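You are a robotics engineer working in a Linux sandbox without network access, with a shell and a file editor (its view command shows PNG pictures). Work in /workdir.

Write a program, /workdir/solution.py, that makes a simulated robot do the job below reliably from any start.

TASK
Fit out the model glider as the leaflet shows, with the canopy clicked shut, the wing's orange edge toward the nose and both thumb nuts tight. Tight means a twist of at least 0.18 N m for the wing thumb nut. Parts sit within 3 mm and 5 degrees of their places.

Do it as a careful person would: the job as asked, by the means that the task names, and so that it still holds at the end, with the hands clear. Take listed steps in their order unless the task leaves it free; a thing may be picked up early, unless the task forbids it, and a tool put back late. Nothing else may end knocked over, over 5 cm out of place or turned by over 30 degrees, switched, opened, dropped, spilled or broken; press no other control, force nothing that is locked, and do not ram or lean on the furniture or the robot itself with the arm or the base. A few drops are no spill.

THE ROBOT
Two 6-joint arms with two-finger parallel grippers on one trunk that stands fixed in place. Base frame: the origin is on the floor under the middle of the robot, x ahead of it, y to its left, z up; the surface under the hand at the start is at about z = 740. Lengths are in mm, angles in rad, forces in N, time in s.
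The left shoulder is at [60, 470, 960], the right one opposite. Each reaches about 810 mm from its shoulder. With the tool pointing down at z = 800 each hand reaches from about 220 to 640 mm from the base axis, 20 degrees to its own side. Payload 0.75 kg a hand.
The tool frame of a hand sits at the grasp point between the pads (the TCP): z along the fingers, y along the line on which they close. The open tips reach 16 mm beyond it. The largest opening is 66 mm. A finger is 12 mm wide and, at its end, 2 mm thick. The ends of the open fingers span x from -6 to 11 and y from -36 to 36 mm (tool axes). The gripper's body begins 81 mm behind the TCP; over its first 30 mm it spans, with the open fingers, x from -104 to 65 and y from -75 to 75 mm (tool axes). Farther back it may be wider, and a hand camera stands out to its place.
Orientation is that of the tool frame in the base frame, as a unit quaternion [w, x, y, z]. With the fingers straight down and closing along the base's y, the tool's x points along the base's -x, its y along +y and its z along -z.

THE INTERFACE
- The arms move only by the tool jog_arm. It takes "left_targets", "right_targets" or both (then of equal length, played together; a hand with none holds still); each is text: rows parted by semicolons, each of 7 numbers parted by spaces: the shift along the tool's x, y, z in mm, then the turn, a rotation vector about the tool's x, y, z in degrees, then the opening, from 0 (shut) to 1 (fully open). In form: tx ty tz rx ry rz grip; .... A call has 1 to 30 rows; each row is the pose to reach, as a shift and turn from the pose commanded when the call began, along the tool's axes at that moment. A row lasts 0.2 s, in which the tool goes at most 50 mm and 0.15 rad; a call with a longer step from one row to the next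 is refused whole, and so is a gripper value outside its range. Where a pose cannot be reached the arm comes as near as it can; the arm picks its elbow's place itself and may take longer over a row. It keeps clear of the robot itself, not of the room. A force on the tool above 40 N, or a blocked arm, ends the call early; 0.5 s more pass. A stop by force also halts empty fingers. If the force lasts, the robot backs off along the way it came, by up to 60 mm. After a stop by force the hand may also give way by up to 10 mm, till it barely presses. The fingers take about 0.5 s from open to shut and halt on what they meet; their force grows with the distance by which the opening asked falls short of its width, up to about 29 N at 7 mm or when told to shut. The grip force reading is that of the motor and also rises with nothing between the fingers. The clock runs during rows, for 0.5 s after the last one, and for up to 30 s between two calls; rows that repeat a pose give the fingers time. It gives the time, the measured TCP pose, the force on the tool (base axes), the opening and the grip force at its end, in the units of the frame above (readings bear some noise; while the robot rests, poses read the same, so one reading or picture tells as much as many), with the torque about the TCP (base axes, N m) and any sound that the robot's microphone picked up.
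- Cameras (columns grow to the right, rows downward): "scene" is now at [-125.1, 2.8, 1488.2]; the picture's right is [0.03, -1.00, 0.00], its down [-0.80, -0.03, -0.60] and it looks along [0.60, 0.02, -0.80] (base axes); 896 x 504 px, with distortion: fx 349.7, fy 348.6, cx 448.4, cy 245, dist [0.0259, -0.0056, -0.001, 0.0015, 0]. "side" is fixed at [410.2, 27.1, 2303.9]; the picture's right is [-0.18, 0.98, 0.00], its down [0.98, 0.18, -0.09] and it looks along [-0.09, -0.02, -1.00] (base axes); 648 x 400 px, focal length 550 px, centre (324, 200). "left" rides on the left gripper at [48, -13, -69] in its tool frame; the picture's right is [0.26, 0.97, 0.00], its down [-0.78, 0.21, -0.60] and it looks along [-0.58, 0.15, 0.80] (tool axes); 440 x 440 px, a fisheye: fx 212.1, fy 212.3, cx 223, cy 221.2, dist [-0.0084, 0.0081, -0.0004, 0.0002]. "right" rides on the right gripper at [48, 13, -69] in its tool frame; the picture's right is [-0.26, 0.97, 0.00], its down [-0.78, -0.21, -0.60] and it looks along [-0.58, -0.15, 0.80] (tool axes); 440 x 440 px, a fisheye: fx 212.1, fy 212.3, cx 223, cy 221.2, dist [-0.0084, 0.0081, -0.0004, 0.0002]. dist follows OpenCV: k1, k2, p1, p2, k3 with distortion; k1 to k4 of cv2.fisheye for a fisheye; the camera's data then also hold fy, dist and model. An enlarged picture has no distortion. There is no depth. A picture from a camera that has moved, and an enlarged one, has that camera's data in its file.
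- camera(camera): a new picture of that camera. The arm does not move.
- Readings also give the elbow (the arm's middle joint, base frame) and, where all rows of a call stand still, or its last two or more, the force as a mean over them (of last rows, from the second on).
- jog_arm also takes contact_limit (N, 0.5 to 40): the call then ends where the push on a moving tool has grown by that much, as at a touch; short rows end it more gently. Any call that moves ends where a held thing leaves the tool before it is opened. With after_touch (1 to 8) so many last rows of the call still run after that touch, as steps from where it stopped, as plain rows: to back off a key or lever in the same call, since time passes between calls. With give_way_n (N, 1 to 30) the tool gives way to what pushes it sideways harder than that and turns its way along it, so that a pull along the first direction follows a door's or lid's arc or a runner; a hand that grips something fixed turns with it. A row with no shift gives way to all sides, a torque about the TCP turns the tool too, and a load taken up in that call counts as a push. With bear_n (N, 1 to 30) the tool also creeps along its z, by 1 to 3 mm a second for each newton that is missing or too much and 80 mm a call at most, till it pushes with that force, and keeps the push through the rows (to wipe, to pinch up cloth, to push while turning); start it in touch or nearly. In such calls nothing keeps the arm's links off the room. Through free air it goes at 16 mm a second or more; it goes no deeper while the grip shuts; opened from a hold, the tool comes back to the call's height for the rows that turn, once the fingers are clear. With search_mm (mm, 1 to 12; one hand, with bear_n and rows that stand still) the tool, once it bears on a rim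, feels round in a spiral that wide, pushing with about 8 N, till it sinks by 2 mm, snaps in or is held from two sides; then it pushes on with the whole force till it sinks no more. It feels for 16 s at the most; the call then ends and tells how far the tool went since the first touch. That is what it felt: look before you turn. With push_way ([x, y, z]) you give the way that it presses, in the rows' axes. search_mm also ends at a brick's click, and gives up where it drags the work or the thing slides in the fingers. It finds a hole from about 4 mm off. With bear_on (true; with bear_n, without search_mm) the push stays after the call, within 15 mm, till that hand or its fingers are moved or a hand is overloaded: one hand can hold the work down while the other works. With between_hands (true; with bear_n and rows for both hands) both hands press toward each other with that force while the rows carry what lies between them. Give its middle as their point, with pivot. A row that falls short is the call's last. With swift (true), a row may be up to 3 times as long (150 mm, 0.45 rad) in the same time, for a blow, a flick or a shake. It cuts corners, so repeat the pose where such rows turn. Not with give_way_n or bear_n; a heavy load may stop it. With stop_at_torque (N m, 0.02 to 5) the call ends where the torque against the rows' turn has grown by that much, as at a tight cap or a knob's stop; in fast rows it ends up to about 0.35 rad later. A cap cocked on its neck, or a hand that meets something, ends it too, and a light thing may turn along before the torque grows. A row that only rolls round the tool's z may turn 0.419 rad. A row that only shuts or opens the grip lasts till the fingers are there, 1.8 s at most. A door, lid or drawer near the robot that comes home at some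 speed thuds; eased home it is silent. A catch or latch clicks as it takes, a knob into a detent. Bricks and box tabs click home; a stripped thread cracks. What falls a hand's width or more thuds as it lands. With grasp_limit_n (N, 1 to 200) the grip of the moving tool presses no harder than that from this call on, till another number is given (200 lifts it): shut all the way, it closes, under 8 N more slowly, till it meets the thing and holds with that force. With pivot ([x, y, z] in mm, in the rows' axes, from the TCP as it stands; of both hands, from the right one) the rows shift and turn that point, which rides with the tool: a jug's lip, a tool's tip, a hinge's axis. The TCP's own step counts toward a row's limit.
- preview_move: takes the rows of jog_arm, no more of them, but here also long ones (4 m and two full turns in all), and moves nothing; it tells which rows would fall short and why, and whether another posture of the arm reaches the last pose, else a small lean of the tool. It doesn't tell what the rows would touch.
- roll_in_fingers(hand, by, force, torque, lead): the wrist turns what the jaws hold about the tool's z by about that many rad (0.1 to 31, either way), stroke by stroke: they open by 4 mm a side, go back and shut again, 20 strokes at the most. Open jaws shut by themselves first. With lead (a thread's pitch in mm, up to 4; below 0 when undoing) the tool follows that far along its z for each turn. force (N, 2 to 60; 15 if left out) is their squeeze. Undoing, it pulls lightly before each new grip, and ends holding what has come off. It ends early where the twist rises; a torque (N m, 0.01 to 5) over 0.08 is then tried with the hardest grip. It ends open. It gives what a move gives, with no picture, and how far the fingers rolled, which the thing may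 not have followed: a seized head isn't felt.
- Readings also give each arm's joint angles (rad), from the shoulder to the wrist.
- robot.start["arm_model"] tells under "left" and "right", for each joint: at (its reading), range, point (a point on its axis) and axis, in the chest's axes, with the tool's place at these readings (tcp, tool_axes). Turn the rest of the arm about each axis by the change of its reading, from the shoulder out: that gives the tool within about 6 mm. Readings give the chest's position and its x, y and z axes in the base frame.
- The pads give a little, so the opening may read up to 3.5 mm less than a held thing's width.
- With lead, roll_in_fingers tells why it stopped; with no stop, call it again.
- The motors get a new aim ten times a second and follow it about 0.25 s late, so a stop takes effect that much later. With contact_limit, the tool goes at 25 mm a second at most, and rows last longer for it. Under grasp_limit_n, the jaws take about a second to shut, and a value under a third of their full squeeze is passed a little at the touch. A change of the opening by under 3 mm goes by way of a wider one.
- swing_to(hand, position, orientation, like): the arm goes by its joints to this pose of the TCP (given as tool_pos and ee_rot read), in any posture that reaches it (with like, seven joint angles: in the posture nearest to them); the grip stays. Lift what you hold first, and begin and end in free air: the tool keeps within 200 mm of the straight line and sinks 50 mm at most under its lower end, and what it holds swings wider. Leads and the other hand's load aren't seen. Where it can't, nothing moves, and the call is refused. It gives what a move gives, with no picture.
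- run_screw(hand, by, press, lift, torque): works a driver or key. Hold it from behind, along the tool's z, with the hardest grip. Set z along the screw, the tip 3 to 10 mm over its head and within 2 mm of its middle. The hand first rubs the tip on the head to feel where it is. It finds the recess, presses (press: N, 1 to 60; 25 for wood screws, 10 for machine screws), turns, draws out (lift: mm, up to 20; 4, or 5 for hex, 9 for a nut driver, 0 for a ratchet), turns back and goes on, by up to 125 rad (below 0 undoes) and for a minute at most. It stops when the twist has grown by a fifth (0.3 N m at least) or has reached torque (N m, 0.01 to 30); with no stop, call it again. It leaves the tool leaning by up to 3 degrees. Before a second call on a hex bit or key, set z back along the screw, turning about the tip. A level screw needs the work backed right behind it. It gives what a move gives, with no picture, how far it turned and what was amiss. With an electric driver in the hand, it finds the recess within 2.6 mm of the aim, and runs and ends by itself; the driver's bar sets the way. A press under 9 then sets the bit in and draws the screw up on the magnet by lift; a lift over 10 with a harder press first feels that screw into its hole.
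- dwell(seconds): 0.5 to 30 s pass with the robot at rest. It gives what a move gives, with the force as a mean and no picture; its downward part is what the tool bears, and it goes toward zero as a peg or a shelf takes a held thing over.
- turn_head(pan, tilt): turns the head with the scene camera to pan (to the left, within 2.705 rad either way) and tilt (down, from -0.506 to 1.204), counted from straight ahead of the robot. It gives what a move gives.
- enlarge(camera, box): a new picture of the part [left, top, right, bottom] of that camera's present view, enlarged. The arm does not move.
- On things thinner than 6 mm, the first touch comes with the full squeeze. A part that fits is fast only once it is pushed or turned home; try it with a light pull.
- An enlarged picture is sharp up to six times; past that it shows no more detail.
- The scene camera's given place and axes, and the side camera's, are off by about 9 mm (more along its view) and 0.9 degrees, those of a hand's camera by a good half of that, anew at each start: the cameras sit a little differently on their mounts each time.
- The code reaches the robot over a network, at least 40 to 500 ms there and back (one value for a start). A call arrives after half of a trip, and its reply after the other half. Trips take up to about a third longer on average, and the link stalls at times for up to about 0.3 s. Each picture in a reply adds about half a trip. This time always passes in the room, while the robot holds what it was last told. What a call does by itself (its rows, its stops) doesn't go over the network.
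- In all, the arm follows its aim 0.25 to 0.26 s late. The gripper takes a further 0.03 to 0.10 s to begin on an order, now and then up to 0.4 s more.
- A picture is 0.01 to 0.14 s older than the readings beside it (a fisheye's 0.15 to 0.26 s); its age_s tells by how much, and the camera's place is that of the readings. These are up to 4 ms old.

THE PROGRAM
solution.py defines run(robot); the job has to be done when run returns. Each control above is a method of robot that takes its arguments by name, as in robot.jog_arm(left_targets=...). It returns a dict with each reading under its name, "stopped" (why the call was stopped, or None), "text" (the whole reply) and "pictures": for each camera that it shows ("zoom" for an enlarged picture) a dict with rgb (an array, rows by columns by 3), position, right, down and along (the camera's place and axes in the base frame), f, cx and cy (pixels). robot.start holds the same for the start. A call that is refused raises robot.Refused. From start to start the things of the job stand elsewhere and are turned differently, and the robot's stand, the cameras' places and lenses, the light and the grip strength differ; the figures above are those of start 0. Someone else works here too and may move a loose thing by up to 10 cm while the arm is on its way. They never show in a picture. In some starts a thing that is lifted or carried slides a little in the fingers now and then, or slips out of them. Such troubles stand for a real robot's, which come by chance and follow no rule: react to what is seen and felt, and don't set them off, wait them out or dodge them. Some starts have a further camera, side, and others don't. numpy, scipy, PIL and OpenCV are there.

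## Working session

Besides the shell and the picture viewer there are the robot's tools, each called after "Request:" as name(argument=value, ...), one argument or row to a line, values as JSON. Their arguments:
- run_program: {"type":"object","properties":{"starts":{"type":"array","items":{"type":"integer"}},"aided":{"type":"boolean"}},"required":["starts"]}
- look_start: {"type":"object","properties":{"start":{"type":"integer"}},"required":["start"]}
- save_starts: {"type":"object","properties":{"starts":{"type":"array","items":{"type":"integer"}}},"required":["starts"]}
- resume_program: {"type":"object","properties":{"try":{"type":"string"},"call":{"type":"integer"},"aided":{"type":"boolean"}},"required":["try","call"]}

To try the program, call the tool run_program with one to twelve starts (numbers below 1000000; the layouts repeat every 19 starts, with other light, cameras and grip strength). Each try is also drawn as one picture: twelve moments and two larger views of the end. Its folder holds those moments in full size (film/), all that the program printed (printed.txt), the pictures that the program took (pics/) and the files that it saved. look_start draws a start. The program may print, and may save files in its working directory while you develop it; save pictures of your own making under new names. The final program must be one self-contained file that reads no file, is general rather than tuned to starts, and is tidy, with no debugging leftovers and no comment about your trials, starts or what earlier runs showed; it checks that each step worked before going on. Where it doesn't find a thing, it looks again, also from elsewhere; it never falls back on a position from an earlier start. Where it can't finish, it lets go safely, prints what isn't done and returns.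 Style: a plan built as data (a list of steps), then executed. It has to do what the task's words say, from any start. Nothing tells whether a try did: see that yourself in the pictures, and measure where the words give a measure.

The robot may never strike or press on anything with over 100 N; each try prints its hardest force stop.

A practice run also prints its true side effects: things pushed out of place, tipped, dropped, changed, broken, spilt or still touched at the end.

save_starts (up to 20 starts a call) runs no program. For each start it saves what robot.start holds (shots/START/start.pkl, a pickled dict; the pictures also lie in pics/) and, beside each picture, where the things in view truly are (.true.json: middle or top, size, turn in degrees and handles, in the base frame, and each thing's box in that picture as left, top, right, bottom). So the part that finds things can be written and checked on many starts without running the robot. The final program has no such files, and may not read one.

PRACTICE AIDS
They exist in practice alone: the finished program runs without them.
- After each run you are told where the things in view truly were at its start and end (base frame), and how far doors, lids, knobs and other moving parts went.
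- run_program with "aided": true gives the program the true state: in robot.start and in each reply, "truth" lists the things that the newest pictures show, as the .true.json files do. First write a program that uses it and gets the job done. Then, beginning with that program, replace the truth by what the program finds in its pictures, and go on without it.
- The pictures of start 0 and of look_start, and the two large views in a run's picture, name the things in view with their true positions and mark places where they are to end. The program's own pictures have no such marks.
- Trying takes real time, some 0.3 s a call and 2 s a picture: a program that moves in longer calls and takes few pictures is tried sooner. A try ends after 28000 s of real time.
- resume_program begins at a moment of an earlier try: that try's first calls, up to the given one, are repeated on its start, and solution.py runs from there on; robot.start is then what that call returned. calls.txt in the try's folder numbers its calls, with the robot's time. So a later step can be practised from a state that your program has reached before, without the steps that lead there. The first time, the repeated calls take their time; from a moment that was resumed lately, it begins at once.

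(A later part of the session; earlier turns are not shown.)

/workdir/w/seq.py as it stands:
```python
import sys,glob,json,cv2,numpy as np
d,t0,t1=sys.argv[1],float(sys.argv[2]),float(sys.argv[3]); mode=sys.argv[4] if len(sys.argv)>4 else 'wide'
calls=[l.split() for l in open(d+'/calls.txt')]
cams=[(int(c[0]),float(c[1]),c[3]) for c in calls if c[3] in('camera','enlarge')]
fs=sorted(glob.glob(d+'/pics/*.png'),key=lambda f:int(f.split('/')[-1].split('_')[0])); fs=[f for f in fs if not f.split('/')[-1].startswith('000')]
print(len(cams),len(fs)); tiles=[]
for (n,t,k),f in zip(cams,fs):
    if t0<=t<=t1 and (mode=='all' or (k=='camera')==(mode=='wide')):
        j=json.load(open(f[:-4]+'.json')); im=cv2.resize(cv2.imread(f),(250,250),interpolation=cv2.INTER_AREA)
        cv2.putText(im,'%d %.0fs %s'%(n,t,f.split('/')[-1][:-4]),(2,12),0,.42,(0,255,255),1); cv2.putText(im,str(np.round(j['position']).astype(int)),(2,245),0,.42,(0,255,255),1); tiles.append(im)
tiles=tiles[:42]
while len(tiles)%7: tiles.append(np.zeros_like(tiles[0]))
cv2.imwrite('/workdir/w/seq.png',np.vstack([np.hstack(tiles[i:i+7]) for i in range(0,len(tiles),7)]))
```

View /workdir/w/ends.png

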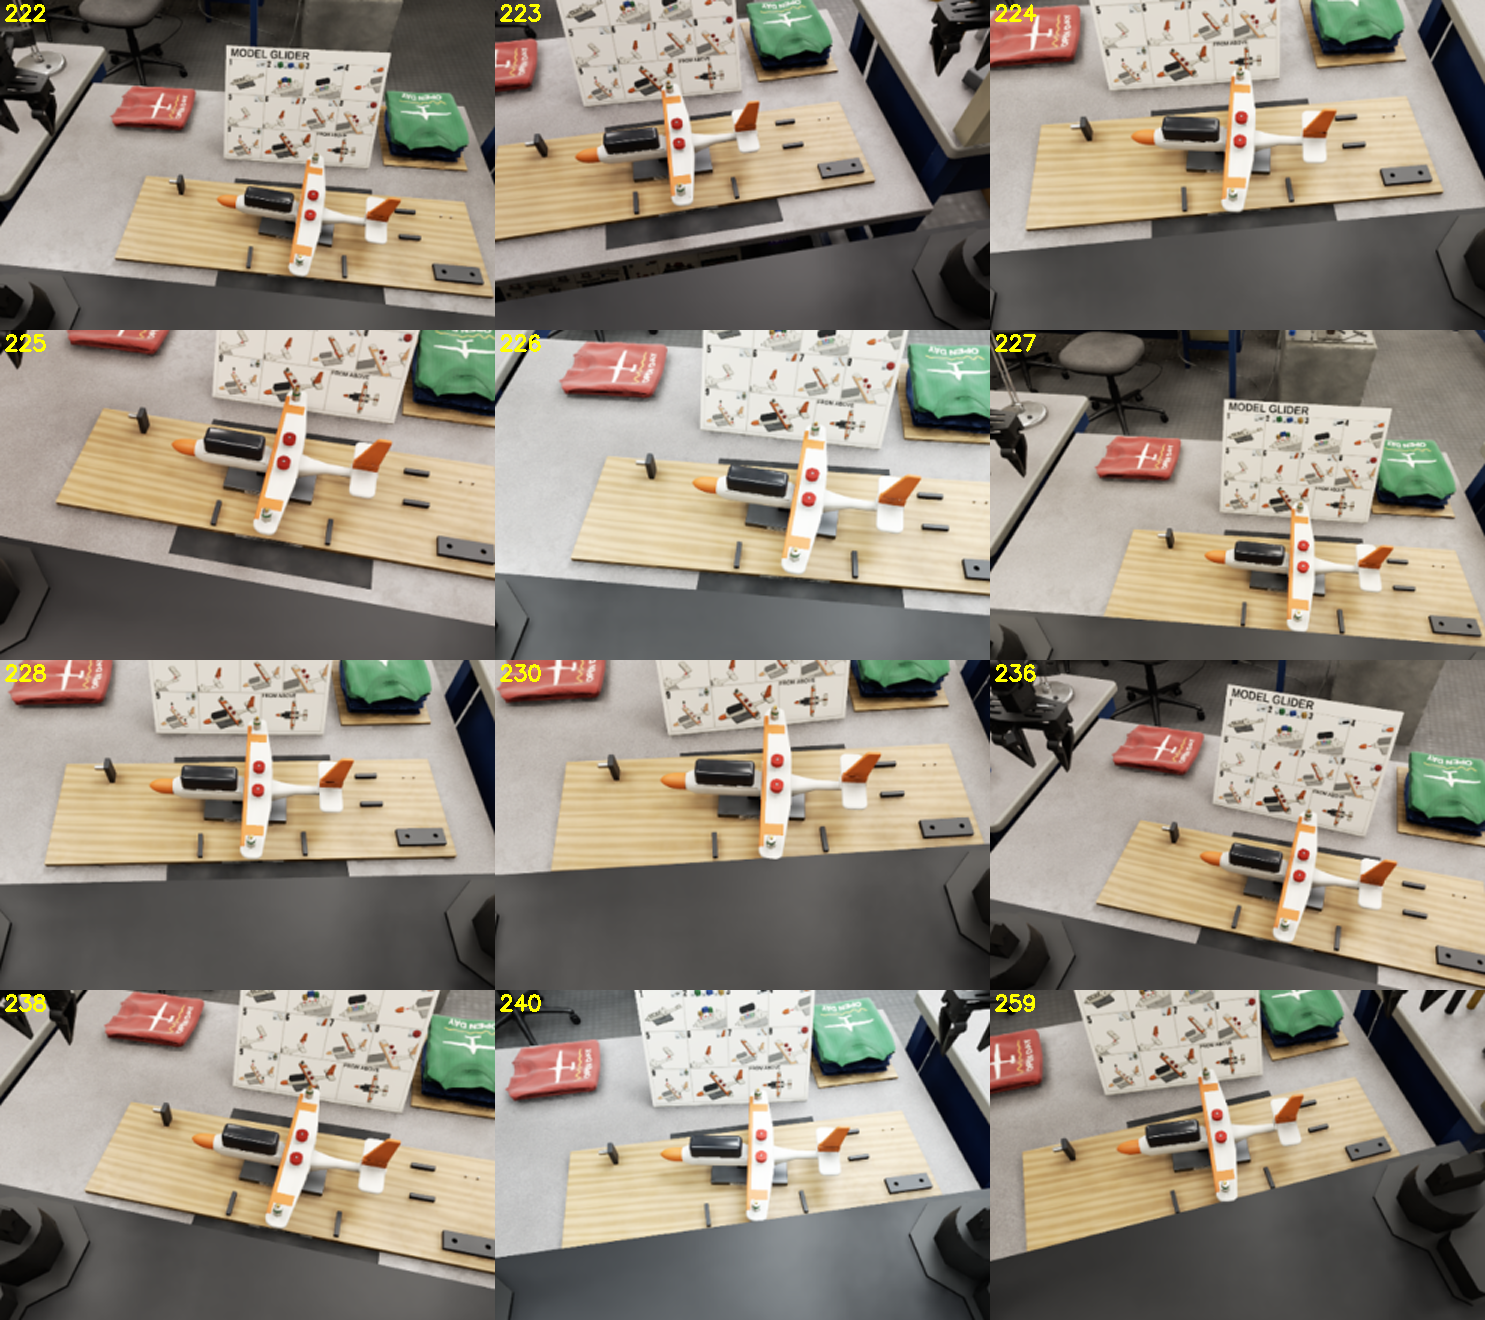

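```bash
cd /workdir && python3 w/seq.py runs/025_start222 190 430 all && sed -n '/^PLAN/,$p' solution.py | head -150; grep -n -i "trial\|start [0-9]\|earlier run\|debug" solution.py; grep -n "open(\|imwrite\|np.load\|pickle\|truth" solution.py
```

```text
257 257
PLAN = [
    Step("find the kit", find_kit),
    Step("see where the parts lie", survey),
    *[Step(f"put the {seat.name} in its pocket", fit_to_seat, (seat,)) for seat in BLOCK_SEATS],
    Step("click the canopy shut", fit_to_seat, (CANOPY_SEAT,), refit_blocks),
    Step("push the nose onto its peg", fit_to_seat, (NOSE_SEAT,)),
    Step("see that the canopy is still shut", check_canopy, (CANOPY_SEAT,), refit_blocks),
    Step("make room for tail and wing", make_room_for, (TAILPLANE_SEAT, FIN_SEAT, WING_SEAT), only_a_help=True),
    Step("put the tailplane on its pins", fit_to_seat, (TAILPLANE_SEAT,)),
    Step("push the fin on", fit_to_seat, (FIN_SEAT,)),
    Step("put the wing on its studs", fit_to_seat, (WING_SEAT,)),
    Step("bring the far wing within reach", bring_within_reach, (NUT_SEATS[0], SENSOR_SEATS[0]), only_a_help=True),
    Step("put the far thumb nut on", fit_to_seat, (NUT_SEATS[0],), bring_within_reach),
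    Step("tighten the far thumb nut", tighten, (NUT_SEATS[0],), bring_within_reach),
    Step("put the near thumb nut on", fit_to_seat, (NUT_SEATS[1],), bring_within_reach),
    Step("tighten the near thumb nut", tighten, (NUT_SEATS[1],), bring_within_reach),
    Step("bring the wingtips within reach", bring_within_reach, SENSOR_SEATS, only_a_help=True),
    Step("put the far wingtip sensor in", fit_to_seat, (SENSOR_SEATS[0],), bring_within_reach),
    Step("put the near wingtip sensor in", fit_to_seat, (SENSOR_SEATS[1],), bring_within_reach),
    Step("see that the far sensor is still in", fit_to_seat, (SENSOR_SEATS[0],), bring_within_reach),
    Step("put the glider back where it stood", put_glider_back, only_a_help=True),
    Step("see that canopy, fin and nose are still home", look_over, (CANOPY_SEAT, FIN_SEAT, NOSE_SEAT)),
    Step("see that the canopy has stayed shut", check_canopy, (CANOPY_SEAT,)),
    Step("take the hands clear", withdraw),
]
ATTEMPTS = 6


def attempt(world, skill, *arguments):
    """Runs a skill. Returns what went wrong, if anything did."""
    try:
        skill(world, *arguments)
    except Exception as trouble:
        return str(trouble) or type(trouble).__name__
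    return None


def carry_out(world, step):
    """Tries a step till it works, tidying up after each failure. Returns the last trouble if it never does."""
    for number in range(ATTEMPTS):
        if number and step.remedy and attempt(world, step.remedy, *step.arguments):
            attempt(world, recover)
        trouble = attempt(world, step.skill, *step.arguments)
        if not trouble:
            break
        print(f"Couldn't {step.title}: {trouble}.")
        if world.base is not None:
            attempt(world, recover)
    return trouble


def run(robot):
    world = World(robot)
    for number, step in enumerate(PLAN):
        if carry_out(world, step) and not step.only_a_help:
            if world.glider_home is not None:
                attempt(world, put_glider_back)
            attempt(world, withdraw)
            print("Not done: " + "; ".join(left.title for left in PLAN[number:-1]) + ".")
            return
    print("The glider is fitted out.")
179:    """A rigid set of solids, with its edges cut into short pieces. In truth they are rounded by the fillet."""
```

View /workdir/w/seq.png

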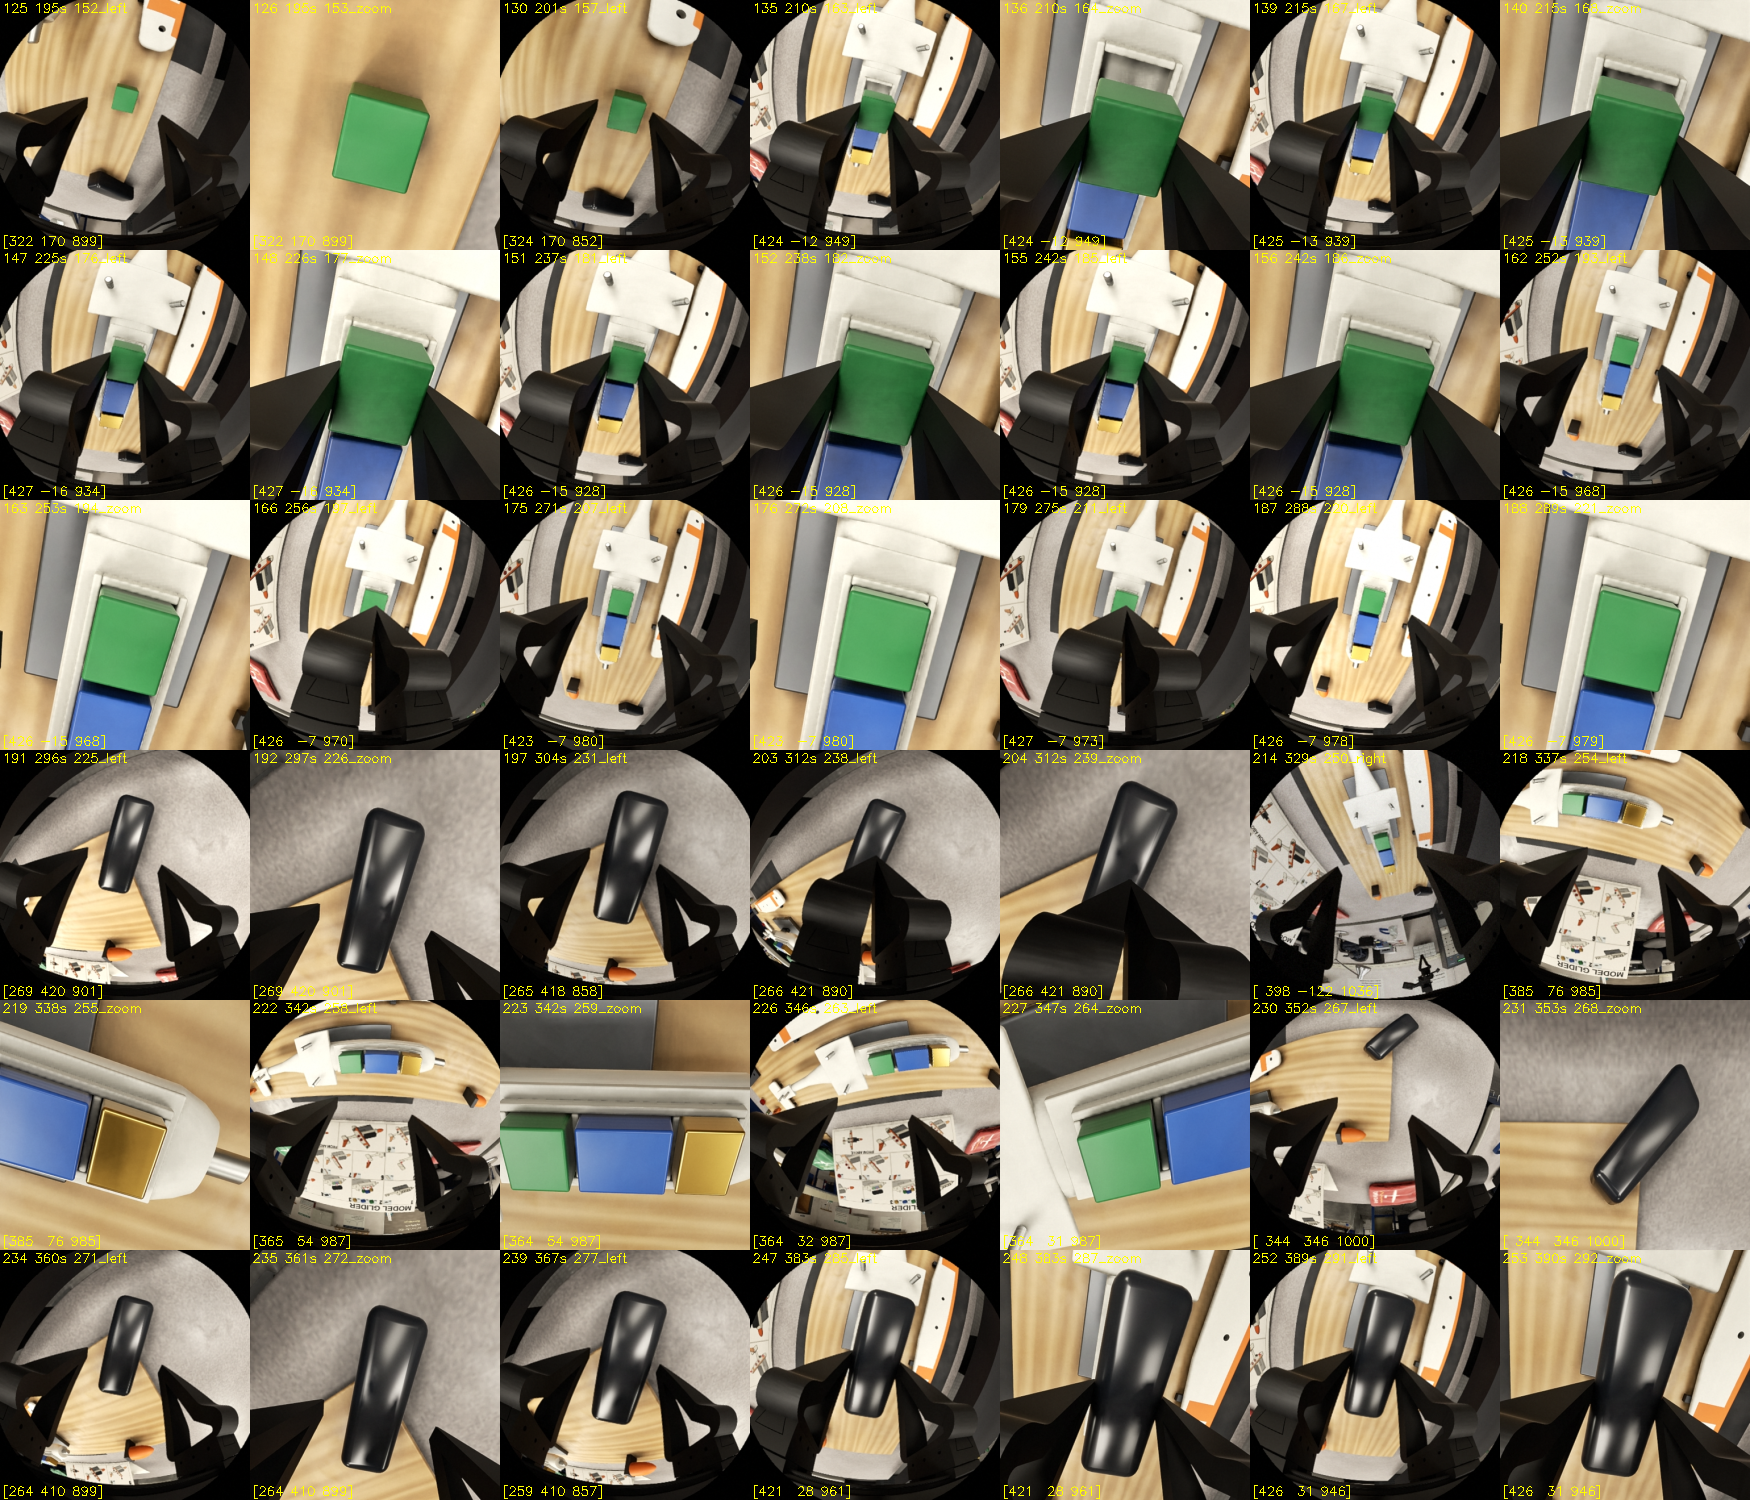

